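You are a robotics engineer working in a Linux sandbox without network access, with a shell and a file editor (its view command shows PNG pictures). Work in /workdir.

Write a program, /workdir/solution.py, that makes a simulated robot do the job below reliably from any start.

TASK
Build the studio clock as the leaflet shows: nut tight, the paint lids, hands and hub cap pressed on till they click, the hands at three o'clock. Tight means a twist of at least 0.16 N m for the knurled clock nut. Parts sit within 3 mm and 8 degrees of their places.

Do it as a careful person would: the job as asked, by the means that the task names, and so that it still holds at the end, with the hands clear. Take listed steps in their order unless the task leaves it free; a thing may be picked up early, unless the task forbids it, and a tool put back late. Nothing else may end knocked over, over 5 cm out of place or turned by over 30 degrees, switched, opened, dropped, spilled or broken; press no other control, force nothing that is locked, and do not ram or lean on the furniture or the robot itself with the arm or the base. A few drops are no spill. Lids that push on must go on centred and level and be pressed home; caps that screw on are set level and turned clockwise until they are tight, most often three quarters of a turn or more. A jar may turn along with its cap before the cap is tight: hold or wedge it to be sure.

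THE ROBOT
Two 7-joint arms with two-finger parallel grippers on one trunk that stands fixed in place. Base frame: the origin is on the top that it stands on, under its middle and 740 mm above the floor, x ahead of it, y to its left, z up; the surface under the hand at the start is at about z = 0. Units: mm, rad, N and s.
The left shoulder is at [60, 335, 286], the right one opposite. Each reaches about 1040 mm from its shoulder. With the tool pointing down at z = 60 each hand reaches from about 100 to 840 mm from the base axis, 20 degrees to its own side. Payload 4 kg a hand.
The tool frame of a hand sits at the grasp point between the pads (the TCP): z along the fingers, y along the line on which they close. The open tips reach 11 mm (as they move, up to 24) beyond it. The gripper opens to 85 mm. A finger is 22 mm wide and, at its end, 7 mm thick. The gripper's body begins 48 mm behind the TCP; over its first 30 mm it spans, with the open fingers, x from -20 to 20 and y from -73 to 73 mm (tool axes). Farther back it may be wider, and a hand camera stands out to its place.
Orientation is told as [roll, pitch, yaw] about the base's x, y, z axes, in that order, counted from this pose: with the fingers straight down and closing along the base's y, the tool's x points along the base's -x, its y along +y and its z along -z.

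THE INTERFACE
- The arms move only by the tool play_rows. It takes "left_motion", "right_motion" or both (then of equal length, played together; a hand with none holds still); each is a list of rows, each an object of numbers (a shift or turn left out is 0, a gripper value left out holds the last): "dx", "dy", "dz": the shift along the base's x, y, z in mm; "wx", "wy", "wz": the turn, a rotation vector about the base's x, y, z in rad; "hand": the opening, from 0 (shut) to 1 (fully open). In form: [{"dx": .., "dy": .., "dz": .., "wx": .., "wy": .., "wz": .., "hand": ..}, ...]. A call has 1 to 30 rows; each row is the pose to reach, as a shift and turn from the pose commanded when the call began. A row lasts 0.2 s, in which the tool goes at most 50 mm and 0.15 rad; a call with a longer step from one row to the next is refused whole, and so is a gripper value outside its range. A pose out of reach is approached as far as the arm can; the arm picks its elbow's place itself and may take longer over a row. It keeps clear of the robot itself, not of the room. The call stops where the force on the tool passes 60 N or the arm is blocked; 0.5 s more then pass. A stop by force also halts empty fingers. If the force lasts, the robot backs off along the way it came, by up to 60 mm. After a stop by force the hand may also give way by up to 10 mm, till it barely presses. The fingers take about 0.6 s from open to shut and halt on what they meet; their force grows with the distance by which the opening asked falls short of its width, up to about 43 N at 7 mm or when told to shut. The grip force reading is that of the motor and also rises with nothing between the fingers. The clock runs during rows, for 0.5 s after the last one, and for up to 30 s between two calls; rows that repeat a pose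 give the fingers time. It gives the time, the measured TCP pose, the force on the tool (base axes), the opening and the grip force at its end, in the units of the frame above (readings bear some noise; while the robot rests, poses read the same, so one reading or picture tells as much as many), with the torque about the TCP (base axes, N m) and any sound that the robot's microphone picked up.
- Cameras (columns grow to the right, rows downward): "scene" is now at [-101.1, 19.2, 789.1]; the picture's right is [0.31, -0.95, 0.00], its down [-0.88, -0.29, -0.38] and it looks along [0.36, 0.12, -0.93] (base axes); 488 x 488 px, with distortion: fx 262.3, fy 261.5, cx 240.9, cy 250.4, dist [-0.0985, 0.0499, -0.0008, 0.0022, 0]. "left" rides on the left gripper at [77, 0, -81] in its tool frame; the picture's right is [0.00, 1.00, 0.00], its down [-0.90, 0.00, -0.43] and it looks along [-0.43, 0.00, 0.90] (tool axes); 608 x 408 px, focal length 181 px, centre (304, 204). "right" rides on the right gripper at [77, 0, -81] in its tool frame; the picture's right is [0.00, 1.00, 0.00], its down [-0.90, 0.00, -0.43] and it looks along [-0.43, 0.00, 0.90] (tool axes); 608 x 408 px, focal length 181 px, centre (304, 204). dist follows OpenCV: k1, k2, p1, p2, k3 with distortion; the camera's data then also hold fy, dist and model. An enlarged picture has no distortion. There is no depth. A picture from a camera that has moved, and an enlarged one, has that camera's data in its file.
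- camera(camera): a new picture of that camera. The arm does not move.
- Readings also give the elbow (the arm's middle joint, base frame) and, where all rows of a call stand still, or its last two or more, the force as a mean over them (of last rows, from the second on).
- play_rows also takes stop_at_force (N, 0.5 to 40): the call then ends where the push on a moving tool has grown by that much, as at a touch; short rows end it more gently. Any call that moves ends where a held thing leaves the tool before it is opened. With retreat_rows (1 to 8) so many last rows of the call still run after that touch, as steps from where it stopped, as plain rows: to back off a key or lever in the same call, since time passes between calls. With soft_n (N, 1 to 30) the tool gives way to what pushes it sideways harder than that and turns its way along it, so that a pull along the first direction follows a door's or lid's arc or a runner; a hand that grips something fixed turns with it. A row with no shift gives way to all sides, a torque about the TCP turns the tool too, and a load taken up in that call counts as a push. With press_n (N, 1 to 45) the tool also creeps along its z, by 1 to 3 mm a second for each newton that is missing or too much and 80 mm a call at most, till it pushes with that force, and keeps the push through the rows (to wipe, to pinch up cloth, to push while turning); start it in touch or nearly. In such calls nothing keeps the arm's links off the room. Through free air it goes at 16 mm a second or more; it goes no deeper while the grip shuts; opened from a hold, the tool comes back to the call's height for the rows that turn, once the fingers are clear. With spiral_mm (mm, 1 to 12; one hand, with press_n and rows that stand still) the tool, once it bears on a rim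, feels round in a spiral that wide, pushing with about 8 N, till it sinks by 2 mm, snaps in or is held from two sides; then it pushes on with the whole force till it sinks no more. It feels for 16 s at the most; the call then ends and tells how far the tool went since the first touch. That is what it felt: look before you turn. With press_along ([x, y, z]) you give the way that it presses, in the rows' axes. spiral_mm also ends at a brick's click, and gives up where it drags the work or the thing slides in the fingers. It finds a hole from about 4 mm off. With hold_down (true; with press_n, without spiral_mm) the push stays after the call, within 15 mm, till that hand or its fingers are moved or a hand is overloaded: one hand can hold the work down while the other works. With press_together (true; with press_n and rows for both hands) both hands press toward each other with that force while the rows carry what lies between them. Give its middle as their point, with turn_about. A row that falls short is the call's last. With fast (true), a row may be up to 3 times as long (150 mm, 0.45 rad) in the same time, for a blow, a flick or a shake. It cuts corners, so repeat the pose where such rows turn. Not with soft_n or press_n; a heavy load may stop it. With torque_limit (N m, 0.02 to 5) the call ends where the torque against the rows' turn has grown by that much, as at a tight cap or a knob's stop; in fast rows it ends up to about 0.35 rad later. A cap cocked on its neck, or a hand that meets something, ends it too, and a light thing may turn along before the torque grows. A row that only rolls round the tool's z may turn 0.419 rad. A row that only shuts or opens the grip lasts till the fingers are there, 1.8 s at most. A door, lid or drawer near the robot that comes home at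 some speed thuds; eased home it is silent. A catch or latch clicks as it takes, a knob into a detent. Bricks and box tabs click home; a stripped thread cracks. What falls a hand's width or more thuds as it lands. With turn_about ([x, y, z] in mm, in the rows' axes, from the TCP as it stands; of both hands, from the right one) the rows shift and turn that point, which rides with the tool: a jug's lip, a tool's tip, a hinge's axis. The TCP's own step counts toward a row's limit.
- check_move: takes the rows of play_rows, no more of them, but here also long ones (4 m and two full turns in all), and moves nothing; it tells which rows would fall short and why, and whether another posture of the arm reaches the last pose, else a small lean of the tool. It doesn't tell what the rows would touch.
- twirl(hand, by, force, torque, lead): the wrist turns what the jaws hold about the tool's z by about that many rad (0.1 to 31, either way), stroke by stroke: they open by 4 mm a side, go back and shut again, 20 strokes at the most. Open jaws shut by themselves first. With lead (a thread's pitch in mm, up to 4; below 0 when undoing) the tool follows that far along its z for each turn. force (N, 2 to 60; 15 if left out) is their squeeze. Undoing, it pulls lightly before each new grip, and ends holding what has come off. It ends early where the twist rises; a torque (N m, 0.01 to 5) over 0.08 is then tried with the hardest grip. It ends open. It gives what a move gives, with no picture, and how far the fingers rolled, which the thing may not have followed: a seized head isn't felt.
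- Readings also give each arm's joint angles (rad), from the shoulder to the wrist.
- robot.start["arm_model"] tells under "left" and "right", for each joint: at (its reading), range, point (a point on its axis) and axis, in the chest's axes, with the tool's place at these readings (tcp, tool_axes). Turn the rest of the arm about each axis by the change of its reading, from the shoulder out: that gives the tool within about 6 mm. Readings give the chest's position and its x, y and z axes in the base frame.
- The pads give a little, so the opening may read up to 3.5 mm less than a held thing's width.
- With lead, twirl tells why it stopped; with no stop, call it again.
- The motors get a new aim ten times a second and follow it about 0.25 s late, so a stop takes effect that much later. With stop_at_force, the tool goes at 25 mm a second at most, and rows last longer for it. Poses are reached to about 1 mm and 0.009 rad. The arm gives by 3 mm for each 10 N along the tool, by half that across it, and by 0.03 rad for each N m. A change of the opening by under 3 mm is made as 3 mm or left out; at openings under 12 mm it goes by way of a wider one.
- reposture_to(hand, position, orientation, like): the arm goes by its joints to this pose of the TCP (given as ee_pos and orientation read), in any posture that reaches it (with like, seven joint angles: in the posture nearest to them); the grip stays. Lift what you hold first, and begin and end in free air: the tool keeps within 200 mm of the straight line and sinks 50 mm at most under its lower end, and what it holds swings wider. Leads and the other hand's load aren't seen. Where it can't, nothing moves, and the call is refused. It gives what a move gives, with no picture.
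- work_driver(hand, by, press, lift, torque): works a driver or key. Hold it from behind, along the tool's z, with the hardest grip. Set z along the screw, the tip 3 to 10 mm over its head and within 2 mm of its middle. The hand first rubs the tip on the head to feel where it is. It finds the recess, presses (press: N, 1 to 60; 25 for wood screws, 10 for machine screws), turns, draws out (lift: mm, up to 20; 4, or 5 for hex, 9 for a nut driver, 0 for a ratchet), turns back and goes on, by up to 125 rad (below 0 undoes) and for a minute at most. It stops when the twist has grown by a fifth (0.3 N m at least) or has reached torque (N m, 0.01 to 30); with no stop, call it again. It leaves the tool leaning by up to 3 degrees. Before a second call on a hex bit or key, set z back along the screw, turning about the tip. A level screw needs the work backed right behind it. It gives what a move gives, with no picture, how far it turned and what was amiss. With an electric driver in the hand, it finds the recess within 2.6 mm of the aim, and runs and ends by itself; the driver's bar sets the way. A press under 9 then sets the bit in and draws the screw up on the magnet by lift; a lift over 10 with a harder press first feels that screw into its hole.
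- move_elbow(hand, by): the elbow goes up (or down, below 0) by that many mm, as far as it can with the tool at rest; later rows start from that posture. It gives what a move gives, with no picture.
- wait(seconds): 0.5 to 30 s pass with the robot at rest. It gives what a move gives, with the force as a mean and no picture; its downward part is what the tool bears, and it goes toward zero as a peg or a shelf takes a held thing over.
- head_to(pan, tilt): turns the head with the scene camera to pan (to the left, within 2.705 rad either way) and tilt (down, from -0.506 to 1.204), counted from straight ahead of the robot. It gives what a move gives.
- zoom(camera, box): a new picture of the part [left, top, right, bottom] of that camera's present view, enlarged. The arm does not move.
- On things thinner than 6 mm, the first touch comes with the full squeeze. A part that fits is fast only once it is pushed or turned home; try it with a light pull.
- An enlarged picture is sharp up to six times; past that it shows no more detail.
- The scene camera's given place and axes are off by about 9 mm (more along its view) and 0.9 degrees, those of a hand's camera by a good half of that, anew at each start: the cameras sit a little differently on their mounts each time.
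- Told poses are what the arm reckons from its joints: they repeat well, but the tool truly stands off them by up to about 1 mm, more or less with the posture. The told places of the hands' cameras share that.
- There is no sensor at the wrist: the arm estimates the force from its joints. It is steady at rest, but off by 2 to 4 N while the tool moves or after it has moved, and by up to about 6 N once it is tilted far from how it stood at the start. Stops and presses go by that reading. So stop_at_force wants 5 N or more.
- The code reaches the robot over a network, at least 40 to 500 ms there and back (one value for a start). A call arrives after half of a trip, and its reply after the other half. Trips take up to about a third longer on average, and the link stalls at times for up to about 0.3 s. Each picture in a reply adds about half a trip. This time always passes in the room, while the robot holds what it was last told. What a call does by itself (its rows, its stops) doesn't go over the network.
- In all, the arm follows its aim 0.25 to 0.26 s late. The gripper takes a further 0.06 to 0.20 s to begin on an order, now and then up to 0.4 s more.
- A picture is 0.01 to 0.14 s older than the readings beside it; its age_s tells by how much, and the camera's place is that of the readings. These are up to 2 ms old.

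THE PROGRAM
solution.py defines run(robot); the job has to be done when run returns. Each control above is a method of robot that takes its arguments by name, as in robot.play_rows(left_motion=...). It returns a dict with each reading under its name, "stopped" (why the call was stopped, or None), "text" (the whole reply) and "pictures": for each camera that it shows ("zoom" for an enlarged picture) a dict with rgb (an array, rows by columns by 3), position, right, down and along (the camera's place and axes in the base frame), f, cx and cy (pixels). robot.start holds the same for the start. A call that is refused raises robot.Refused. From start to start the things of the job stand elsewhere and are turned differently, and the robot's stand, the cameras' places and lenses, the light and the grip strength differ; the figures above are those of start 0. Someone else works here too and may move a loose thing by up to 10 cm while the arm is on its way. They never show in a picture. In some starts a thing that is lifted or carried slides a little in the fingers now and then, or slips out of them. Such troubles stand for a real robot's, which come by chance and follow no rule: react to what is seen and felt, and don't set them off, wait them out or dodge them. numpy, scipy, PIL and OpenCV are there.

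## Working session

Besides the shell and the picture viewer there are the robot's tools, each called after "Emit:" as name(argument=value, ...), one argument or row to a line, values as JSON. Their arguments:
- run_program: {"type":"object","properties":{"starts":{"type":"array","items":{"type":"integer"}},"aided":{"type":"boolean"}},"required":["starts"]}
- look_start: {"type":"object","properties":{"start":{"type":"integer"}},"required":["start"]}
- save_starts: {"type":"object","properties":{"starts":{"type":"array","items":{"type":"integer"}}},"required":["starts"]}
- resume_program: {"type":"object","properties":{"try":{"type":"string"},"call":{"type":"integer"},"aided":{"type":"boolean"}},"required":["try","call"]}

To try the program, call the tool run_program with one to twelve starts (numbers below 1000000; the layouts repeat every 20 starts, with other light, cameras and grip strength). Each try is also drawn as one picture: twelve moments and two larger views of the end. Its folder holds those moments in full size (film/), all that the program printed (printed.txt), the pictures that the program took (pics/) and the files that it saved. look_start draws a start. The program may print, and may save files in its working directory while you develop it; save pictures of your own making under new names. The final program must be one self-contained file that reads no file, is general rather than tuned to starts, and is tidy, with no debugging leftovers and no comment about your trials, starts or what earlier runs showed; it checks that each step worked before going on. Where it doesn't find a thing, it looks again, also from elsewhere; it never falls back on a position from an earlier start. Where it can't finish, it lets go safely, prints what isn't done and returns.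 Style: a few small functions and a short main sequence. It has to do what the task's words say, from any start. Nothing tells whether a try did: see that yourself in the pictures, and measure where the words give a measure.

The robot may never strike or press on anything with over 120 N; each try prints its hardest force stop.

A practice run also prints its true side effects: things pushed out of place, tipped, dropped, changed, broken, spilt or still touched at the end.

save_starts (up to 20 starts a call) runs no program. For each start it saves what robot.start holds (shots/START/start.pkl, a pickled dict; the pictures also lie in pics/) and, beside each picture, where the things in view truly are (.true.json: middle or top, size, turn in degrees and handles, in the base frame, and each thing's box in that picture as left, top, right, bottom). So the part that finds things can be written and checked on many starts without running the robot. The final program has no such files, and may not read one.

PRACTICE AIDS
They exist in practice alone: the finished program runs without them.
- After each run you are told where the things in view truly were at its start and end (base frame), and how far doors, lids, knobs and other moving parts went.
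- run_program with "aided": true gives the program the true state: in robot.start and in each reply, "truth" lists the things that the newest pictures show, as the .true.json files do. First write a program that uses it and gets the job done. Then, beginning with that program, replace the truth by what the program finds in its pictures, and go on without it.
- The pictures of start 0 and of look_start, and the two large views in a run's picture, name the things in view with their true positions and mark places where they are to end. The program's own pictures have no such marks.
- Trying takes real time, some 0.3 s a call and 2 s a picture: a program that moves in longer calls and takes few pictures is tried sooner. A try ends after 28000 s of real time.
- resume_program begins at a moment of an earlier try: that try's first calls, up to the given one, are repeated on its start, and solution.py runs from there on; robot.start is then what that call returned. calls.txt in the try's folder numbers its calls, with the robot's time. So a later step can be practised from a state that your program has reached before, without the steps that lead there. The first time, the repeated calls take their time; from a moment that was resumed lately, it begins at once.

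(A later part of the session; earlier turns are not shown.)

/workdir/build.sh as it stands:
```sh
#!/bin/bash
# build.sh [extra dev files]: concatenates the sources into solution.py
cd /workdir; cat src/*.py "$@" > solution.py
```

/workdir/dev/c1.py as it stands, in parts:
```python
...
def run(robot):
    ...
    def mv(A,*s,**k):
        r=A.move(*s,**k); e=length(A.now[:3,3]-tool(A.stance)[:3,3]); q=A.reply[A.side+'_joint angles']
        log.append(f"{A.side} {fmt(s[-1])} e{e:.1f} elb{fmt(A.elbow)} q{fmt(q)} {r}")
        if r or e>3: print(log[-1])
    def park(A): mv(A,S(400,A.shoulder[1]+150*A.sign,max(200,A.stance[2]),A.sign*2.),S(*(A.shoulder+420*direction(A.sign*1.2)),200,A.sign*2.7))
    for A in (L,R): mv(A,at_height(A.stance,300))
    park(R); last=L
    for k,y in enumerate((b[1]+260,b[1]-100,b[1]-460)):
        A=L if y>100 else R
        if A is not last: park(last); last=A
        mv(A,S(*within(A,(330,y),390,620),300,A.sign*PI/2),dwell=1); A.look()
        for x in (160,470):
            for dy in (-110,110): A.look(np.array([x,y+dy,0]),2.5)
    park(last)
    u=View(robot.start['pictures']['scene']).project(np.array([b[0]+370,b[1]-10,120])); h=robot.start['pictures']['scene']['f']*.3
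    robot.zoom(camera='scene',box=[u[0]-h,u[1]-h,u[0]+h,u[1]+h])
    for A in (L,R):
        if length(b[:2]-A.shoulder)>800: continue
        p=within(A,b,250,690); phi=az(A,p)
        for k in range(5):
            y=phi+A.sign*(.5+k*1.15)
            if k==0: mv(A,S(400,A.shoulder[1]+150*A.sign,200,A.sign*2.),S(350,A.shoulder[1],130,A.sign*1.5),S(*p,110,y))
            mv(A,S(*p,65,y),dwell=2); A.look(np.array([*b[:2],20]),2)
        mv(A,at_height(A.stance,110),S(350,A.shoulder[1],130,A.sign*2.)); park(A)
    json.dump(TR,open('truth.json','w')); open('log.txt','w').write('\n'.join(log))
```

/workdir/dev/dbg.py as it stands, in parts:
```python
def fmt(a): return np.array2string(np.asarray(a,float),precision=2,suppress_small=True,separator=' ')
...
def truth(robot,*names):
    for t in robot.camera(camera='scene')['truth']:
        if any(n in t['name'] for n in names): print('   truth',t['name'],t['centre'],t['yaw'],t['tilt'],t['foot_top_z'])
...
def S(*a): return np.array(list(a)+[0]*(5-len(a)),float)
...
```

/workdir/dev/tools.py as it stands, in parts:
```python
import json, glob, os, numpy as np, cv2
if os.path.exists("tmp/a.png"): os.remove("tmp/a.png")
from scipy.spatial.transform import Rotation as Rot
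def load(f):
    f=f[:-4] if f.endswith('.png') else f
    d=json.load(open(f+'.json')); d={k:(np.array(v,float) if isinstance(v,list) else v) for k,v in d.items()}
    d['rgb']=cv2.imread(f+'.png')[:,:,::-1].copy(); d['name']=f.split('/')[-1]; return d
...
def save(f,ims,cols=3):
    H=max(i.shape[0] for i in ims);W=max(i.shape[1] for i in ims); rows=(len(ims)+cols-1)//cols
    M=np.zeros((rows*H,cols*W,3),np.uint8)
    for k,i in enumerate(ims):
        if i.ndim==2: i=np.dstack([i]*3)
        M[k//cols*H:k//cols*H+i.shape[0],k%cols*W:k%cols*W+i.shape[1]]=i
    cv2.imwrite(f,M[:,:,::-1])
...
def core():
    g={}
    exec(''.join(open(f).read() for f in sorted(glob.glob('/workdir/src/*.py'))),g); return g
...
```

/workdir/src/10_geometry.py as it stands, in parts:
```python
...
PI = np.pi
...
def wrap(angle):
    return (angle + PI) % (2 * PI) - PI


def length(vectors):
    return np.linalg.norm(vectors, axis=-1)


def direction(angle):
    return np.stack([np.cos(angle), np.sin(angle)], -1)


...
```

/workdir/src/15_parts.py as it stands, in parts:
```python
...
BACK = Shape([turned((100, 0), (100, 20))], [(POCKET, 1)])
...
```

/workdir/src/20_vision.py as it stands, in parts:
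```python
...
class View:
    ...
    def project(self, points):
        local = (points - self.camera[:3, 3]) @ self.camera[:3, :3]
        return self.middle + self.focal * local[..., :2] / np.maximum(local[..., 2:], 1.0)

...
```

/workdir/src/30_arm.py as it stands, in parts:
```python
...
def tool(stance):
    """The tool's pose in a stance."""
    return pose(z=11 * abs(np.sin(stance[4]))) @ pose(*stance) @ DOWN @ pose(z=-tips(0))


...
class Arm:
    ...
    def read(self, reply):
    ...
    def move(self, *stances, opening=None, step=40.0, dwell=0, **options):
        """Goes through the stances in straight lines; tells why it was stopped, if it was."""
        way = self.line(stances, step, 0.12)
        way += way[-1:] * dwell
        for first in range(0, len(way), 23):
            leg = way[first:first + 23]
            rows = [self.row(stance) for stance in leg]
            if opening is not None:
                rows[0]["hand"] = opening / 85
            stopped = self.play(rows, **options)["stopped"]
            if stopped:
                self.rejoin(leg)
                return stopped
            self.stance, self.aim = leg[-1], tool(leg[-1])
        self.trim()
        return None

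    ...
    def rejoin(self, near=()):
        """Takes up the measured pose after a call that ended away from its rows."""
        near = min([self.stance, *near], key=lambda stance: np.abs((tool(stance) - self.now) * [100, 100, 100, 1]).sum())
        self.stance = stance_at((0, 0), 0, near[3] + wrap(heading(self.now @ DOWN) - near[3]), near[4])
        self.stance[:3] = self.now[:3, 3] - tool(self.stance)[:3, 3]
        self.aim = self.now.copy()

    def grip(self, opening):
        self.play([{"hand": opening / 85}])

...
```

```bash
cd /workdir
python3 - <<'E'
s=open('src/30_arm.py').read()
s=s.replace('''    def grip(self, opening):''','''    def swing(self, stance):
        """Goes by the joints, through free air, into the natural posture with the elbow up."""
        bearing = self.bearing(stance)
        like = [-self.sign * bearing, 0.3, 0.0, 1.6, 0.0, 1.3, PI - self.sign * (stance[3] - bearing)]
        self.read(self.robot.reposture_to(hand=self.side, position=tool(stance)[:3, 3].tolist(),
                                          orientation=[0.0, 0.0, float(wrap(stance[3]))], like=[*map(float, like)]))
        self.rejoin([stance])

    def bearing(self, spot):
        return np.arctan2(*(spot[:2] - self.shoulder)[::-1])

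    def within(self, spot, near, far):
        """The nearest spot whose distance from the shoulder lies between near and far."""
        return self.shoulder + np.clip(length(spot[:2] - self.shoulder), near, far) * direction(self.bearing(spot))

    def grip(self, opening):''')
s=s.replace('''            if stopped:
                self.rejoin(leg)
                return stopped
''','''            if stopped or length(self.now[:3, 3] - tool(leg[-1])[:3, 3]) > 4:
                self.rejoin(leg)
                return stopped or "fell short"
''')
s=s.replace('''near = min([self.stance, *near], key=''','''near = min([*near, self.stance], key=''')
open('src/30_arm.py','w').write(s)
s=open('dev/c1.py').read()
s=s.replace('''    def park(A): mv(A,S(400,A.shoulder[1]+150*A.sign,max(200,A.stance[2]),A.sign*2.),S(*(A.shoulder+420*direction(A.sign*1.2)),200,A.sign*2.7))
''','''    def sw(A,s):
        t=A.reply['time_s']; A.swing(s); A.stance[3]=s[3]+wrap(A.stance[3]-s[3]); e=length(A.now[:3,3]-tool(s)[:3,3]); q=A.reply[A.side+'_joint angles']
        log.append(f"{A.side} swing {fmt(s)} e{e:.1f} elb{fmt(A.elbow)} q{fmt(q)} t{A.reply['time_s']-t:.1f}")
        if e>3: print(log[-1])
    def park(A): sw(A,S(*(A.shoulder+420*direction(A.sign*1.2)),200,A.sign*2.7))
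''')
s=s.replace("mv(A,S(*within(A,(330,y),390,620),300,A.sign*PI/2),dwell=1)","sw(A,S(*within(A,(330,y),390,620),300,A.sign*PI/2))")
s=s.replace("S(350,A.shoulder[1],130,A.sign*2.)); park(A)","S(350,A.shoulder[1],130,A.sign*2.),S(*(A.shoulder+420*direction(A.sign*1.2)),200,A.sign*2.7)); park(A)")
open('dev/c1.py','w').write(s)
E
./build.sh dev/dbg.py dev/c1.py; python3 -c "import solution"
```

```text
(no output)
```

Emit:
run_program(
  starts=[0,10,11,12,13,14,15,16,17,18,19,21],
  aided=true,
)

```text
start 0: the program ran to its end; ended at 108 s after 54 calls; force stops 0; side effects: none; picture: runs/033_start0/film.png
truly, at the start (base frame, mm): clock back middle [269.0, 181.0, 15.0], turned 96.0 degrees; clock movement middle [465.0, -249.0, 31.0], turned -164.0 degrees; rubber gasket middle [240.0, -10.0, 17.0], turned -90.0 degrees; wooden palette middle [317.0, 469.0, 34.0], turned 17.0 degrees; brass washer middle [290.0, -10.0, 17.0], turned -90.0 degrees; knurled clock nut middle [331.0, 14.0, 13.0], turned 11.0 degrees; yellow paint lid middle [146.0, 33.0, 11.0], turned -41.0 degrees; orange paint lid middle [179.0, -164.0, 11.0], turned 160.0 degrees; red paint lid middle [356.0, -208.0, 11.0], turned 40.0 degrees; pink paint lid middle [365.0, -90.0, 11.0], turned -104.0 degrees; purple paint lid middle [206.0, -248.0, 11.0], turned -165.0 degrees; blue paint lid middle [347.0, -157.0, 11.0], turned -76.0 degrees; teal paint lid middle [191.0, 27.0, 11.0], turned -101.0 degrees; green paint lid middle [416.0, -96.0, 11.0], turned -118.0 degrees; brown paint lid middle [217.0, -116.0, 11.0], turned -62.0 degrees; black paint lid middle [417.0, -161.0, 11.0], turned -83.0 degrees
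truly, at the end (base frame, mm): clock back middle [269.0, 181.0, 15.0], turned 96.0 degrees; clock movement middle [465.0, -249.0, 31.0], turned -164.0 degrees; rubber gasket middle [240.0, -10.0, 17.0], turned -90.0 degrees; wooden palette middle [317.0, 469.0, 34.0], turned 17.0 degrees; brass washer middle [290.0, -10.0, 17.0], turned -90.0 degrees; knurled clock nut middle [331.0, 14.0, 13.0], turned 11.0 degrees; yellow paint lid middle [146.0, 33.0, 11.0], turned -41.0 degrees; orange paint lid middle [179.0, -164.0, 11.0], turned 160.0 degrees; red paint lid middle [356.0, -208.0, 11.0], turned 40.0 degrees; pink paint lid middle [365.0, -90.0, 11.0], turned -104.0 degrees; purple paint lid middle [206.0, -248.0, 11.0], turned -165.0 degrees; blue paint lid middle [347.0, -157.0, 11.0], turned -76.0 degrees; teal paint lid middle [191.0, 27.0, 11.0], turned -101.0 degrees; green paint lid middle [416.0, -96.0, 11.0], turned -118.0 degrees; brown paint lid middle [217.0, -116.0, 11.0], turned -62.0 degrees; black paint lid middle [417.0, -161.0, 11.0], turned -83.0 degrees

start 10: the program ran to its end; ended at 108 s after 53 calls; force stops 0; side effects: none; picture: runs/033_start10/film.png
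truly, at the start (base frame, mm): clock back middle [266.0, 307.0, 15.0], turned -82.0 degrees; clock movement middle [501.0, -125.0, 31.0], turned -172.0 degrees; rubber gasket middle [158.0, 125.0, 17.0], turned -90.0 degrees; wooden palette middle [286.0, 552.0, 34.0], turned 3.0 degrees; brass washer middle [208.0, 125.0, 17.0], turned -90.0 degrees; knurled clock nut middle [255.0, 124.0, 13.0], turned -90.0 degrees; yellow paint lid middle [102.0, 16.0, 11.0], turned 134.0 degrees; orange paint lid middle [122.0, -165.0, 11.0], turned 11.0 degrees; red paint lid middle [322.0, -182.0, 11.0], turned 153.0 degrees; pink paint lid middle [465.0, 94.0, 11.0], turned 120.0 degrees; purple paint lid middle [181.0, -129.0, 11.0], turned -34.0 degrees; blue paint lid middle [477.0, -38.0, 11.0], turned -103.0 degrees; teal paint lid middle [240.0, 14.0, 11.0], turned -89.0 degrees; green paint lid middle [343.0, -18.0, 11.0], turned -111.0 degrees; brown paint lid middle [166.0, -42.0, 11.0], turned 54.0 degrees; black paint lid middle [391.0, 19.0, 11.0], turned -121.0 degrees
truly, at the end (base frame, mm): clock back middle [266.0, 307.0, 15.0], turned -82.0 degrees; clock movement middle [501.0, -125.0, 31.0], turned -172.0 degrees; rubber gasket middle [158.0, 125.0, 17.0], turned -90.0 degrees; wooden palette middle [286.0, 552.0, 34.0], turned 3.0 degrees; brass washer middle [208.0, 125.0, 17.0], turned -90.0 degrees; knurled clock nut middle [255.0, 124.0, 13.0], turned -90.0 degrees; yellow paint lid middle [102.0, 16.0, 11.0], turned 134.0 degrees; orange paint lid middle [122.0, -165.0, 11.0], turned 11.0 degrees; red paint lid middle [322.0, -182.0, 11.0], turned 153.0 degrees; pink paint lid middle [465.0, 94.0, 11.0], turned 120.0 degrees; purple paint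 lid middle [181.0, -129.0, 11.0], turned -34.0 degrees; blue paint lid middle [477.0, -38.0, 11.0], turned -103.0 degrees; teal paint lid middle [240.0, 14.0, 11.0], turned -89.0 degrees; green paint lid middle [343.0, -18.0, 11.0], turned -111.0 degrees; brown paint lid middle [166.0, -42.0, 11.0], turned 54.0 degrees; black paint lid middle [391.0, 19.0, 11.0], turned -121.0 degrees

start 11: the program ran to its end; ended at 92 s after 54 calls; force stops 0; side effects: none; picture: runs/033_start11/film.png
truly, at the start (base frame, mm): clock back middle [300.0, 218.0, 15.0], turned 170.0 degrees; clock movement middle [575.0, -75.0, 31.0], turned 148.0 degrees; rubber gasket middle [240.0, 40.0, 17.0], turned -90.0 degrees; wooden palette middle [252.0, 501.0, 34.0], turned 1.0 degrees; brass washer middle [290.0, 40.0, 17.0], turned -90.0 degrees; knurled clock nut middle [337.0, 8.0, 13.0], turned -114.0 degrees; yellow paint lid middle [115.0, 15.0, 11.0], turned 127.0 degrees; orange paint lid middle [267.0, -95.0, 11.0], turned -48.0 degrees; red paint lid middle [466.0, -106.0, 11.0], turned 123.0 degrees; pink paint lid middle [346.0, -52.0, 11.0], turned -86.0 degrees; purple paint lid middle [335.0, -200.0, 11.0], turned -116.0 degrees; blue paint lid middle [278.0, -153.0, 11.0], turned 89.0 degrees; teal paint lid middle [175.0, -34.0, 11.0], turned -120.0 degrees; green paint lid middle [462.0, -49.0, 11.0], turned 87.0 degrees; brown paint lid middle [192.0, -82.0, 11.0], turned -116.0 degrees; black paint lid middle [417.0, -130.0, 11.0], turned -100.0 degrees
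truly, at the end (base frame, mm): clock back middle [300.0, 218.0, 15.0], turned 170.0 degrees; clock movement middle [575.0, -75.0, 31.0], turned 148.0 degrees; rubber gasket middle [240.0, 40.0, 17.0], turned -90.0 degrees; wooden palette middle [252.0, 501.0, 34.0], turned 1.0 degrees; brass washer middle [290.0, 40.0, 17.0], turned -90.0 degrees; knurled clock nut middle [337.0, 8.0, 13.0], turned -114.0 degrees; yellow paint lid middle [115.0, 15.0, 11.0], turned 127.0 degrees; orange paint lid middle [267.0, -95.0, 11.0], turned -48.0 degrees; red paint lid middle [466.0, -106.0, 11.0], turned 123.0 degrees; pink paint lid middle [346.0, -52.0, 11.0], turned -86.0 degrees; purple paint lid middle [335.0, -200.0, 11.0], turned -116.0 degrees; blue paint lid middle [278.0, -153.0, 11.0], turned 89.0 degrees; teal paint lid middle [175.0, -34.0, 11.0], turned -120.0 degrees; green paint lid middle [462.0, -49.0, 11.0], turned 87.0 degrees; brown paint lid middle [192.0, -82.0, 11.0], turned -116.0 degrees; black paint lid middle [417.0, -130.0, 11.0], turned -100.0 degrees

start 12: the program ran to its end; ended at 106 s after 54 calls; force stops 0; side effects: none; picture: runs/033_start12/film.png
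truly, at the start (base frame, mm): clock back middle [202.0, 125.0, 15.0], turned 81.0 degrees; clock movement middle [438.0, 49.0, 31.0], turned 22.0 degrees; rubber gasket middle [240.0, -60.0, 17.0], turned -90.0 degrees; wooden palette middle [286.0, 411.0, 34.0], turned 8.0 degrees; brass washer middle [290.0, -60.0, 17.0], turned -90.0 degrees; knurled clock nut middle [348.0, -67.0, 13.0], turned -75.0 degrees; yellow paint lid middle [187.0, -37.0, 11.0], turned -120.0 degrees; orange paint lid middle [207.0, -299.0, 11.0], turned -74.0 degrees; red paint lid middle [299.0, -324.0, 11.0], turned 47.0 degrees; pink paint lid middle [372.0, -155.0, 11.0], turned -98.0 degrees; purple paint lid middle [225.0, -197.0, 11.0], turned -166.0 degrees; blue paint lid middle [322.0, -242.0, 11.0], turned -110.0 degrees; teal paint lid middle [306.0, -149.0, 11.0], turned -82.0 degrees; green paint lid middle [535.0, -120.0, 11.0], turned -20.0 degrees; brown paint lid middle [69.0, -143.0, 11.0], turned -75.0 degrees; black paint lid middle [457.0, -185.0, 11.0], turned -100.0 degrees
truly, at the end (base frame, mm): clock back middle [202.0, 125.0, 15.0], turned 81.0 degrees; clock movement middle [438.0, 49.0, 31.0], turned 22.0 degrees; rubber gasket middle [240.0, -60.0, 17.0], turned -90.0 degrees; wooden palette middle [286.0, 411.0, 34.0], turned 8.0 degrees; yellow paint lid middle [187.0, -37.0, 11.0], turned -120.0 degrees; orange paint lid middle [207.0, -299.0, 11.0], turned -74.0 degrees; red paint lid middle [299.0, -324.0, 11.0], turned 47.0 degrees; pink paint lid middle [372.0, -155.0, 11.0], turned -98.0 degrees; purple paint lid middle [225.0, -197.0, 11.0], turned -166.0 degrees; blue paint lid middle [322.0, -242.0, 11.0], turned -110.0 degrees;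 teal paint lid middle [306.0, -149.0, 11.0], turned -82.0 degrees; green paint lid middle [535.0, -120.0, 11.0], turned -20.0 degrees; brown paint lid middle [69.0, -143.0, 11.0], turned -75.0 degrees; black paint lid middle [457.0, -185.0, 11.0], turned -100.0 degrees; grey paint lid middle [519.0, -264.0, 11.0], turned 131.0 degrees; white paint lid middle [408.0, -241.0, 11.0], turned -112.0 degrees

start 13: the program ran to its end; ended at 78 s after 38 calls; force stops 0; side effects: none; picture: runs/033_start13/film.png
truly, at the start (base frame, mm): clock back middle [249.0, 640.0, 15.0], turned 121.0 degrees; clock movement middle [560.0, 211.0, 31.0], turned 54.0 degrees; rubber gasket middle [240.0, 440.0, 17.0], turned -90.0 degrees; wooden palette middle [283.0, 969.0, 34.0], turned 17.0 degrees; brass washer middle [290.0, 440.0, 17.0], turned -90.0 degrees; knurled clock nut middle [341.0, 410.0, 13.0], turned -82.0 degrees; orange paint lid middle [164.0, 207.0, 11.0], turned 106.0 degrees; red paint lid middle [254.0, 182.0, 11.0], turned -168.0 degrees; pink paint lid middle [360.0, 357.0, 11.0], turned -96.0 degrees; purple paint lid middle [206.0, 269.0, 11.0], turned 118.0 degrees; blue paint lid middle [449.0, 291.0, 11.0], turned 102.0 degrees; teal paint lid middle [193.0, 361.0, 11.0], turned -119.0 degrees; green paint lid middle [408.0, 358.0, 11.0], turned -90.0 degrees; brown paint lid middle [158.0, 311.0, 11.0], turned 24.0 degrees; black paint lid middle [477.0, 344.0, 11.0], turned -78.0 degrees; grey paint lid middle [393.0, 299.0, 11.0], turned -60.0 degrees
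truly, at the end (base frame, mm): clock back middle [249.0, 640.0, 15.0], turned 121.0 degrees; clock movement middle [560.0, 211.0, 31.0], turned 54.0 degrees; rubber gasket middle [240.0, 440.0, 17.0], turned -90.0 degrees; wooden palette middle [283.0, 969.0, 34.0], turned 17.0 degrees; brass washer middle [290.0, 440.0, 17.0], turned -90.0 degrees; knurled clock nut middle [341.0, 410.0, 13.0], turned -82.0 degrees; orange paint lid middle [164.0, 207.0, 11.0], turned 106.0 degrees; red paint lid middle [254.0, 182.0, 11.0], turned -168.0 degrees; pink paint lid middle [360.0, 357.0, 11.0], turned -96.0 degrees; purple paint lid middle [206.0, 269.0, 11.0], turned 118.0 degrees; blue paint lid middle [449.0, 291.0, 11.0], turned 102.0 degrees; teal paint lid middle [193.0, 361.0, 11.0], turned -119.0 degrees; green paint lid middle [408.0, 358.0, 11.0], turned -90.0 degrees; brown paint lid middle [158.0, 311.0, 11.0], turned 24.0 degrees; black paint lid middle [477.0, 344.0, 11.0], turned -78.0 degrees; grey paint lid middle [393.0, 299.0, 11.0], turned -60.0 degrees

start 14: the program ran to its end; ended at 107 s after 54 calls; force stops 0; side effects: none; picture: runs/033_start14/film.png
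truly, at the start (base frame, mm): clock back middle [333.0, 261.0, 15.0], turned -33.0 degrees; clock movement middle [554.0, -65.0, 31.0], turned 72.0 degrees; rubber gasket middle [216.0, 52.0, 17.0], turned -92.0 degrees; wooden palette middle [389.0, 578.0, 34.0], turned -6.0 degrees; brass washer middle [266.0, 50.0, 17.0], turned -92.0 degrees; knurled clock nut middle [317.0, 61.0, 13.0], turned 143.0 degrees; yellow paint lid middle [136.0, 0.0, 11.0], turned 25.0 degrees; orange paint lid middle [265.0, -260.0, 11.0], turned -22.0 degrees; red paint lid middle [275.0, -204.0, 11.0], turned 101.0 degrees; pink paint lid middle [253.0, -47.0, 11.0], turned -105.0 degrees; purple paint lid middle [325.0, -152.0, 11.0], turned -85.0 degrees; blue paint lid middle [409.0, -82.0, 11.0], turned -86.0 degrees; teal paint lid middle [319.0, -37.0, 11.0], turned -86.0 degrees; green paint lid middle [459.0, -32.0, 11.0], turned -108.0 degrees; brown paint lid middle [153.0, -68.0, 11.0], turned 39.0 degrees; black paint lid middle [359.0, -104.0, 11.0], turned -27.0 degrees
truly, at the end (base frame, mm): clock back middle [333.0, 261.0, 15.0], turned -33.0 degrees; clock movement middle [554.0, -65.0, 31.0], turned 72.0 degrees; rubber gasket middle [216.0, 52.0, 17.0], turned -92.0 degrees; wooden palette middle [389.0, 578.0, 34.0], turned -6.0 degrees; brass washer middle [266.0, 50.0, 17.0], turned -92.0 degrees; knurled clock nut middle [317.0, 61.0, 13.0], turned 143.0 degrees; yellow paint lid middle [136.0, 0.0, 11.0], turned 25.0 degrees; orange paint lid middle [265.0, -260.0, 11.0], turned -22.0 degrees; red paint lid middle [275.0, -204.0, 11.0], turned 101.0 degrees; pink paint lid middle [253.0, -47.0, 11.0], turned -105.0 degrees; purple paint lid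 middle [325.0, -152.0, 11.0], turned -85.0 degrees; blue paint lid middle [409.0, -82.0, 11.0], turned -86.0 degrees; teal paint lid middle [319.0, -37.0, 11.0], turned -86.0 degrees; green paint lid middle [459.0, -32.0, 11.0], turned -108.0 degrees; brown paint lid middle [153.0, -68.0, 11.0], turned 39.0 degrees; black paint lid middle [359.0, -104.0, 11.0], turned -27.0 degrees

start 15: the program ran to its end; ended at 101 s after 54 calls; force stops 0; side effects: none; picture: runs/033_start15/film.png
truly, at the start (base frame, mm): clock back middle [266.0, 281.0, 15.0], turned 168.0 degrees; clock movement middle [512.0, -130.0, 31.0], turned -149.0 degrees; rubber gasket middle [218.0, 58.0, 17.0], turned -92.0 degrees; wooden palette middle [306.0, 560.0, 34.0], turned 7.0 degrees; brass washer middle [268.0, 56.0, 17.0], turned -92.0 degrees; knurled clock nut middle [315.0, 55.0, 13.0], turned -92.0 degrees; yellow paint lid middle [152.0, -86.0, 11.0], turned -10.0 degrees; orange paint lid middle [359.0, -223.0, 11.0], turned 70.0 degrees; red paint lid middle [342.0, -173.0, 11.0], turned 68.0 degrees; pink paint lid middle [350.0, -66.0, 11.0], turned -85.0 degrees; purple paint lid middle [225.0, -279.0, 11.0], turned 23.0 degrees; blue paint lid middle [231.0, -45.0, 11.0], turned 50.0 degrees; teal paint lid middle [295.0, -37.0, 11.0], turned -97.0 degrees; green paint lid middle [431.0, -36.0, 11.0], turned -68.0 degrees; brown paint lid middle [279.0, -159.0, 11.0], turned -78.0 degrees; black paint lid middle [512.0, -43.0, 11.0], turned -114.0 degrees
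truly, at the end (base frame, mm): clock back middle [266.0, 281.0, 15.0], turned 168.0 degrees; clock movement middle [512.0, -130.0, 31.0], turned -149.0 degrees; rubber gasket middle [218.0, 58.0, 17.0], turned -92.0 degrees; wooden palette middle [306.0, 560.0, 34.0], turned 7.0 degrees; brass washer middle [268.0, 56.0, 17.0], turned -92.0 degrees; knurled clock nut middle [315.0, 55.0, 13.0], turned -92.0 degrees; yellow paint lid middle [152.0, -86.0, 11.0], turned -10.0 degrees; orange paint lid middle [359.0, -223.0, 11.0], turned 70.0 degrees; red paint lid middle [342.0, -173.0, 11.0], turned 68.0 degrees; pink paint lid middle [350.0, -66.0, 11.0], turned -85.0 degrees; purple paint lid middle [225.0, -279.0, 11.0], turned 23.0 degrees; blue paint lid middle [231.0, -45.0, 11.0], turned 50.0 degrees; teal paint lid middle [295.0, -37.0, 11.0], turned -97.0 degrees; green paint lid middle [431.0, -36.0, 11.0], turned -68.0 degrees; brown paint lid middle [279.0, -159.0, 11.0], turned -78.0 degrees; black paint lid middle [512.0, -43.0, 11.0], turned -114.0 degrees

start 16: the program ran to its end; ended at 93 s after 54 calls; force stops 0; side effects: none; picture: runs/033_start16/film.png
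truly, at the start (base frame, mm): clock back middle [320.0, 275.0, 15.0], turned 160.0 degrees; clock movement middle [594.0, -90.0, 31.0], turned -40.0 degrees; rubber gasket middle [240.0, 40.0, 17.0], turned -90.0 degrees; wooden palette middle [247.0, 574.0, 34.0], turned -22.0 degrees; brass washer middle [290.0, 40.0, 17.0], turned -90.0 degrees; knurled clock nut middle [336.0, 51.0, 13.0], turned -37.0 degrees; yellow paint lid middle [210.0, -108.0, 11.0], turned -91.0 degrees; orange paint lid middle [105.0, -195.0, 11.0], turned 42.0 degrees; red paint lid middle [226.0, -195.0, 11.0], turned -119.0 degrees; pink paint lid middle [256.0, -65.0, 11.0], turned -102.0 degrees; purple paint lid middle [277.0, -182.0, 11.0], turned 168.0 degrees; blue paint lid middle [476.0, -111.0, 11.0], turned -98.0 degrees; teal paint lid middle [351.0, -80.0, 11.0], turned -93.0 degrees; green paint lid middle [434.0, -35.0, 11.0], turned -109.0 degrees; brown paint lid middle [71.0, -37.0, 11.0], turned -134.0 degrees; black paint lid middle [378.0, -171.0, 11.0], turned 119.0 degrees
truly, at the end (base frame, mm): clock back middle [320.0, 275.0, 15.0], turned 160.0 degrees; clock movement middle [594.0, -90.0, 31.0], turned -40.0 degrees; rubber gasket middle [240.0, 40.0, 17.0], turned -90.0 degrees; wooden palette middle [247.0, 574.0, 34.0], turned -22.0 degrees; brass washer middle [290.0, 40.0, 17.0], turned -90.0 degrees; knurled clock nut middle [336.0, 51.0, 13.0], turned -37.0 degrees; yellow paint lid middle [210.0, -108.0, 11.0], turned -91.0 degrees; orange paint lid middle [105.0, -195.0, 11.0], turned 42.0 degrees; red paint lid middle [226.0, -195.0, 11.0], turned -119.0 degrees; pink paint lid middle [256.0, -65.0, 11.0], turned -102.0 degrees; purple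 paint lid middle [277.0, -182.0, 11.0], turned 168.0 degrees; blue paint lid middle [476.0, -111.0, 11.0], turned -98.0 degrees; teal paint lid middle [351.0, -80.0, 11.0], turned -93.0 degrees; green paint lid middle [434.0, -35.0, 11.0], turned -109.0 degrees; brown paint lid middle [71.0, -37.0, 11.0], turned -134.0 degrees; black paint lid middle [378.0, -171.0, 11.0], turned 119.0 degrees

start 17: the program ran to its end; ended at 98 s after 53 calls; force stops 0; side effects: none; picture: runs/033_start17/film.png
truly, at the start (base frame, mm): clock back middle [359.0, 284.0, 15.0], turned -109.0 degrees; clock movement middle [497.0, -110.0, 31.0], turned 34.0 degrees; rubber gasket middle [214.0, 65.0, 17.0], turned -87.0 degrees; wooden palette middle [293.0, 563.0, 34.0], turned 1.0 degrees; brass washer middle [264.0, 68.0, 17.0], turned -87.0 degrees; knurled clock nut middle [321.0, 83.0, 13.0], turned -28.0 degrees; yellow paint lid middle [223.0, -30.0, 11.0], turned -103.0 degrees; orange paint lid middle [162.0, -129.0, 11.0], turned 114.0 degrees; red paint lid middle [355.0, -180.0, 11.0], turned 17.0 degrees; pink paint lid middle [353.0, -26.0, 11.0], turned -89.0 degrees; purple paint lid middle [323.0, -257.0, 11.0], turned 27.0 degrees; blue paint lid middle [340.0, -89.0, 11.0], turned -94.0 degrees; teal paint lid middle [310.0, -21.0, 11.0], turned -93.0 degrees; green paint lid middle [395.0, -42.0, 11.0], turned -72.0 degrees; brown paint lid middle [94.0, 61.0, 11.0], turned 21.0 degrees; black paint lid middle [420.0, -100.0, 11.0], turned -116.0 degrees
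truly, at the end (base frame, mm): clock back middle [359.0, 284.0, 15.0], turned -109.0 degrees; clock movement middle [497.0, -110.0, 31.0], turned 34.0 degrees; rubber gasket middle [214.0, 65.0, 17.0], turned -87.0 degrees; wooden palette middle [293.0, 563.0, 34.0], turned 1.0 degrees; brass washer middle [264.0, 68.0, 17.0], turned -87.0 degrees; knurled clock nut middle [321.0, 83.0, 13.0], turned -28.0 degrees; yellow paint lid middle [223.0, -30.0, 11.0], turned -103.0 degrees; orange paint lid middle [162.0, -129.0, 11.0], turned 114.0 degrees; red paint lid middle [355.0, -180.0, 11.0], turned 17.0 degrees; pink paint lid middle [353.0, -26.0, 11.0], turned -89.0 degrees; purple paint lid middle [323.0, -257.0, 11.0], turned 27.0 degrees; blue paint lid middle [340.0, -89.0, 11.0], turned -94.0 degrees; teal paint lid middle [310.0, -21.0, 11.0], turned -93.0 degrees; green paint lid middle [395.0, -42.0, 11.0], turned -72.0 degrees; brown paint lid middle [94.0, 61.0, 11.0], turned 21.0 degrees; black paint lid middle [420.0, -100.0, 11.0], turned -116.0 degrees

start 18: the program ran to its end; ended at 104 s after 54 calls; force stops 0; side effects: none; picture: runs/033_start18/film.png
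truly, at the start (base frame, mm): clock back middle [186.0, 149.0, 15.0], turned 15.0 degrees; clock movement middle [430.0, 174.0, 31.0], turned 146.0 degrees; rubber gasket middle [218.0, -60.0, 17.0], turned -91.0 degrees; wooden palette middle [340.0, 423.0, 34.0], turned -7.0 degrees; brass washer middle [268.0, -61.0, 17.0], turned -91.0 degrees; knurled clock nut middle [244.0, -10.0, 11.0], turned 149.0 degrees; yellow paint lid middle [162.0, -78.0, 11.0], turned 61.0 degrees; orange paint lid middle [200.0, -161.0, 11.0], turned -109.0 degrees; red paint lid middle [224.0, -274.0, 11.0], turned 75.0 degrees; pink paint lid middle [339.0, -142.0, 11.0], turned 25.0 degrees; purple paint lid middle [285.0, -327.0, 11.0], turned 157.0 degrees; blue paint lid middle [362.0, -214.0, 11.0], turned -138.0 degrees; teal paint lid middle [263.0, -142.0, 11.0], turned -93.0 degrees; green paint lid middle [472.0, -148.0, 11.0], turned -62.0 degrees; brown paint lid middle [251.0, -212.0, 11.0], turned -112.0 degrees; black paint lid middle [422.0, -151.0, 11.0], turned 18.0 degrees
truly, at the end (base frame, mm): clock back middle [186.0, 149.0, 15.0], turned 15.0 degrees; clock movement middle [430.0, 174.0, 31.0], turned 146.0 degrees; rubber gasket middle [218.0, -60.0, 17.0], turned -91.0 degrees; wooden palette middle [340.0, 423.0, 34.0], turned -7.0 degrees; knurled clock nut middle [244.0, -10.0, 11.0], turned 149.0 degrees; yellow paint lid middle [162.0, -78.0, 11.0], turned 61.0 degrees; orange paint lid middle [200.0, -161.0, 11.0], turned -109.0 degrees; red paint lid middle [224.0, -274.0, 11.0], turned 75.0 degrees; pink paint lid middle [339.0, -142.0, 11.0], turned 25.0 degrees; purple paint lid middle [285.0, -327.0, 11.0], turned 157.0 degrees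; blue paint lid middle [362.0, -214.0, 11.0], turned -138.0 degrees; teal paint lid middle [263.0, -142.0, 11.0], turned -93.0 degrees; green paint lid middle [472.0, -148.0, 11.0], turned -62.0 degrees; brown paint lid middle [251.0, -212.0, 11.0], turned -112.0 degrees; black paint lid middle [422.0, -151.0, 11.0], turned 18.0 degrees; grey paint lid middle [593.0, -155.0, 11.0], turned 142.0 degrees

start 19: the program ran to its end; ended at 94 s after 54 calls; force stops 0; side effects: none; picture: runs/033_start19/film.png
truly, at the start (base frame, mm): clock back middle [267.0, 210.0, 15.0], turned 40.0 degrees; clock movement middle [431.0, -142.0, 31.0], turned -102.0 degrees; rubber gasket middle [153.0, -14.0, 17.0], turned -87.0 degrees; wooden palette middle [217.0, 524.0, 34.0], turned 5.0 degrees; knurled clock nut middle [250.0, -9.0, 13.0], turned -87.0 degrees; yellow paint lid middle [160.0, -101.0, 11.0], turned 69.0 degrees; orange paint lid middle [180.0, -261.0, 11.0], turned -130.0 degrees; red paint lid middle [303.0, -230.0, 11.0], turned 45.0 degrees; pink paint lid middle [304.0, -92.0, 11.0], turned -87.0 degrees; purple paint lid middle [330.0, -284.0, 11.0], turned 64.0 degrees; blue paint lid middle [173.0, -156.0, 11.0], turned -64.0 degrees; teal paint lid middle [260.0, -121.0, 11.0], turned -76.0 degrees; green paint lid middle [363.0, -97.0, 11.0], turned -93.0 degrees; brown paint lid middle [-29.0, -110.0, 11.0], turned 41.0 degrees; black paint lid middle [340.0, -163.0, 11.0], turned -97.0 degrees; grey paint lid middle [256.0, -336.0, 11.0], turned 151.0 degrees
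truly, at the end (base frame, mm): clock back middle [267.0, 210.0, 15.0], turned 40.0 degrees; clock movement middle [431.0, -142.0, 31.0], turned -102.0 degrees; rubber gasket middle [153.0, -14.0, 17.0], turned -87.0 degrees; wooden palette middle [217.0, 524.0, 34.0], turned 5.0 degrees; brass washer middle [203.0, -12.0, 17.0], turned -87.0 degrees; knurled clock nut middle [250.0, -9.0, 13.0], turned -87.0 degrees; yellow paint lid middle [160.0, -101.0, 11.0], turned 69.0 degrees; orange paint lid middle [180.0, -261.0, 11.0], turned -130.0 degrees; red paint lid middle [303.0, -230.0, 11.0], turned 45.0 degrees; pink paint lid middle [304.0, -92.0, 11.0], turned -87.0 degrees; purple paint lid middle [330.0, -284.0, 11.0], turned 64.0 degrees; blue paint lid middle [173.0, -156.0, 11.0], turned -64.0 degrees; teal paint lid middle [260.0, -121.0, 11.0], turned -76.0 degrees; green paint lid middle [363.0, -97.0, 11.0], turned -93.0 degrees; brown paint lid middle [-29.0, -110.0, 11.0], turned 41.0 degrees; black paint lid middle [340.0, -163.0, 11.0], turned -97.0 degrees

start 21: the program ran to its end; ended at 110 s after 54 calls; force stops 0; side effects: none; picture: runs/033_start21/film.png
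truly, at the start (base frame, mm): clock back middle [228.0, 162.0, 15.0], turned -10.0 degrees; clock movement middle [531.0, -337.0, 31.0], turned 68.0 degrees; rubber gasket middle [228.0, -40.0, 17.0], turned -92.0 degrees; wooden palette middle [316.0, 457.0, 34.0], turned 12.0 degrees; brass washer middle [278.0, -42.0, 17.0], turned -92.0 degrees; knurled clock nut middle [327.0, -18.0, 13.0], turned -137.0 degrees; yellow paint lid middle [133.0, -38.0, 11.0], turned -134.0 degrees; orange paint lid middle [126.0, -282.0, 11.0], turned -86.0 degrees; red paint lid middle [328.0, -272.0, 11.0], turned -77.0 degrees; pink paint lid middle [364.0, -131.0, 11.0], turned -86.0 degrees; purple paint lid middle [275.0, -359.0, 11.0], turned -26.0 degrees; blue paint lid middle [325.0, -200.0, 11.0], turned 141.0 degrees; teal paint lid middle [248.0, -130.0, 11.0], turned -104.0 degrees; green paint lid middle [478.0, -155.0, 11.0], turned -84.0 degrees; brown paint lid middle [186.0, -275.0, 11.0], turned 160.0 degrees; black paint lid middle [371.0, -226.0, 11.0], turned -95.0 degrees
truly, at the end (base frame, mm): clock back middle [228.0, 162.0, 15.0], turned -10.0 degrees; clock movement middle [531.0, -337.0, 31.0], turned 68.0 degrees; rubber gasket middle [228.0, -40.0, 17.0], turned -92.0 degrees; wooden palette middle [316.0, 457.0, 34.0], turned 12.0 degrees; brass washer middle [278.0, -42.0, 17.0], turned -92.0 degrees; knurled clock nut middle [327.0, -18.0, 13.0], turned -137.0 degrees; yellow paint lid middle [133.0, -38.0, 11.0], turned -134.0 degrees; orange paint lid middle [126.0, -282.0, 11.0], turned -86.0 degrees; red paint lid middle [328.0, -272.0, 11.0], turned -77.0 degrees; pink paint lid middle [364.0, -131.0, 11.0], turned -86.0 degrees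; purple paint lid middle [275.0, -359.0, 11.0], turned -26.0 degrees; blue paint lid middle [325.0, -200.0, 11.0], turned 141.0 degrees; teal paint lid middle [248.0, -130.0, 11.0], turned -104.0 degrees; green paint lid middle [478.0, -155.0, 11.0], turned -84.0 degrees; brown paint lid middle [186.0, -275.0, 11.0], turned 160.0 degrees; black paint lid middle [371.0, -226.0, 11.0], turned -95.0 degrees
```

```bash
cd /workdir; grep swing runs/033_start21/log.txt | cut -c1-130; python3 - <<'E'
import glob,json,os,cv2,numpy as np
D=[f'runs/033_start{n}' if os.path.exists(f'runs/033_start{n}') else f'runs/032_start{n}' for n in list(range(20))+[21]]
ims=[]
for d in D:
    T=json.load(open(d+'/truth.json')); print(d[5:],len(T),end='; ')
    for j in sorted(glob.glob(d+'/pics/*zoom.json')):
        if json.load(open(j))['position'][2]>700: ims.append(cv2.imread(j[:-4]+'png'))
print(set(k for d in D for k in json.load(open(d+'/truth.json'))), ims[0].shape)
sel=[ims[i] for i in (0,3,7,12,16,20)]
cv2.imwrite('tmp/m.png',np.vstack([np.hstack([i[90:420] for i in sel[k:k+3]]) for k in (0,3)]))
E
```

```text
right swing [ 212.19 -726.46  200.     -2.7     0.  ] e0.4 elb[  90.9 -475.8  678.9] q[-1.32  0.37 -0.16  1.69  0.07  1.09  1.58] 
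left swing [431.21 454.61 300.     1.57   0.  ] e0.8 elb[137.1 363.2 697.9] q[-0.34  0.2  -0.02  1.58  0.    1.36  1.9 ] t13.2
left swing [212.19 726.46 200.     2.7    0.  ] e0.3 elb[ 88.1 478.  678.9] q[-1.35  0.37 -0.19  1.69  0.07  1.09  1.58] t5.6
right swing [330.    62.   300.    -1.57   0.  ] e0.7 elb[ 139.1 -185.   673.2] q[ 1.1   0.4   0.22  1.3  -0.09  1.45  0.68] t15.7
right swing [ 446.39 -282.05  300.     -1.57    0.  ] e0.4 elb[ 140.8 -327.   699.1] q[ 0.11  0.19 -0.01  1.58  0.    1.36  1.45] 
right swing [ 212.19 -726.46  200.     -2.7     0.  ] e0.7 elb[  88.1 -477.9  679.1] q[-1.35  0.37 -0.19  1.69  0.08  1.09  1.57] 
left swing [212.19 726.46 200.     2.7    0.  ] e0.4 elb[ 88.1 477.2 678.8] q[-1.35  0.37 -0.19  1.7   0.08  1.09  1.57] t3.5
right swing [ 212.19 -726.46  200.     -2.7     0.  ] e0.5 elb[  86. -477.  679.] q[-1.36  0.36 -0.2   1.7   0.08  1.08  1.57] t1.
033_start0 16; 032_start1 16; 032_start2 16; 032_start3 16; 032_start4 16; 032_start5 16; 032_start6 16; 032_start7 17; 032_start8 16; 032_start9 17; 033_start10 16; 033_start11 16; 033_start12 18; 033_start13 17; 033_start14 17; 033_start15 16; 033_start16 16; 033_start17 16; 033_start18 17; 033_start19 17; 033_start21 16; {'yellow paint lid', 'orange paint lid', 'brass washer', 'pink paint lid', 'purple paint lid', 'brown paint lid', 'white paint lid', 'clock back', 'blue paint lid', 'black paint lid', 'clock movement', 'green paint lid', 'red paint lid', 'teal paint lid', 'knurled clock nut', 'wooden palette', 'grey paint lid', 'rubber gasket'} (488, 488, 3)
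```

View /workdir/tmp/m.png

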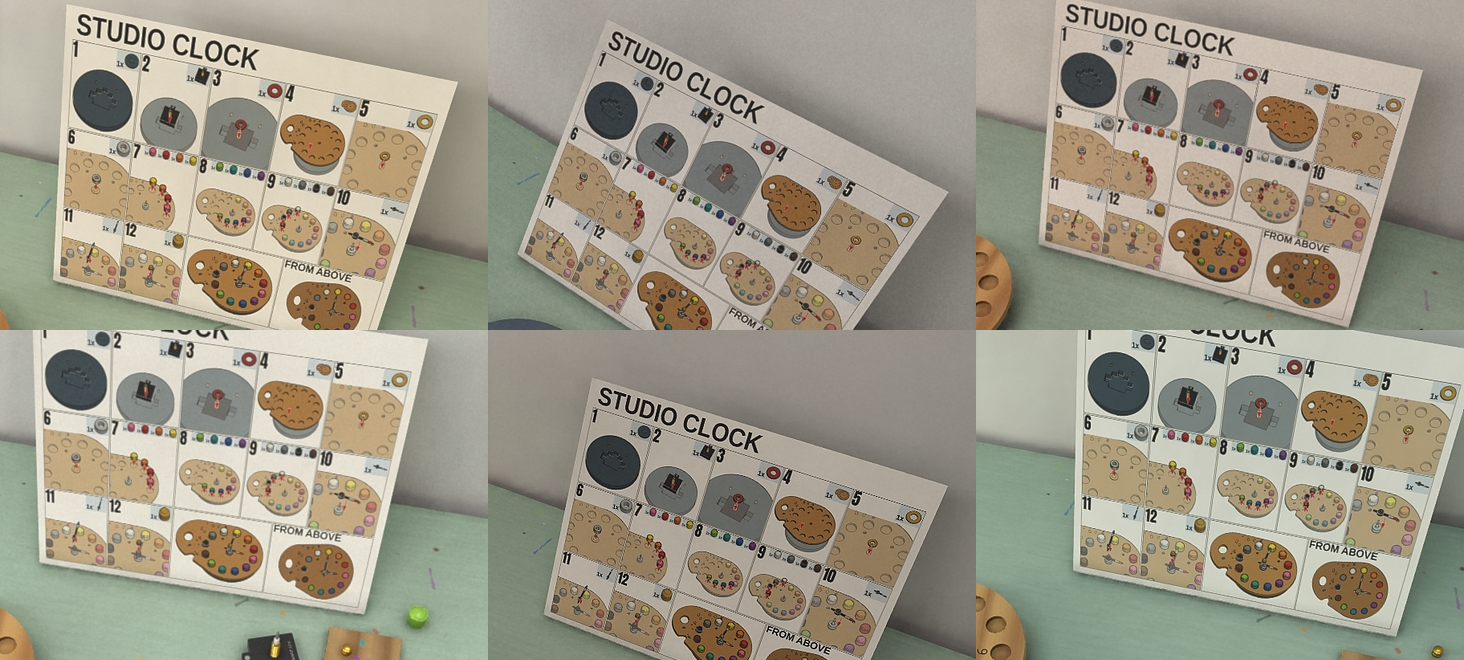

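```bash
cd /workdir
cat > dev/data.py <<'E'
import sys; sys.path.insert(0,'/workdir/dev')
from tools import *
import pickle
np.set_printoptions(precision=2,suppress=True,linewidth=170)
IDS=list(range(20))+[21]
def rundir(n): return f'/workdir/runs/033_start{n}' if os.path.exists(f'/workdir/runs/033_start{n}') else f'/workdir/runs/032_start{n}'
def pics(n):
    """survey stations [(side, wide, tiles)], calibration views {side: [..]}, start pictures"""
    D=[load(f) for f in sorted(glob.glob(rundir(n)+'/pics/*.png'))]
    start={d['name'][4:]:d for d in D[:3]}; st=[]; cal=[]
    for d in D[3:]:
        if d['position'][2]>700: continue
        if d['position'][2]<250: cal.append(d)
        elif 'zoom' not in d['name']: st.append((d['name'][4:],d,[]))
        else: st[-1][2].append(d)
    return st,{'left':cal[:5],'right':cal[5:]},start
def truth0(n):
    T={t['name']:t for t in json.load(open(rundir(n)+'/truth.json')).values()}
    for f in glob.glob(f'/workdir/shots/{n%20}/pics/*.true.json'):
        for t in json.load(open(f))['things']: T[t['name']]=t
    return T
E
cat > tmp/v1.py <<'E'
import sys; sys.path.insert(0,'dev')
from data import *
C=core(); ims=[]
for n in range(20):
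    st,cal,_=pics(n); T=truth0(n); g=T['rubber gasket']['centre']; s=1.0
    X,Y=np.meshgrid(np.arange(g[0]-50,g[0]+430,1/s),np.arange(g[1]+90,g[1]-130,-1/s)); P=np.dstack([X,Y,0*X+8])
    best=np.zeros(X.shape); out=np.zeros(X.shape+(3,),np.uint8)
    for side,w,tiles in st[1:2]:
        for d in tiles:
            v=C['View'](d); u=v.project(P); m=np.minimum(np.minimum(u[...,0],607-u[...,0]),np.minimum(u[...,1],407-u[...,1]))
            k=m>best; out[k]=cv2.remap(d['rgb'],u.astype(np.float32),None,cv2.INTER_CUBIC)[k]; best=np.maximum(best,m)
    cv2.putText(out,str(n),(3,16),0,.6,(255,0,0),2); ims.append(out)
save('tmp/a.png',ims,4)
E
python3 tmp/v1.py
```

```text
(no output)
```

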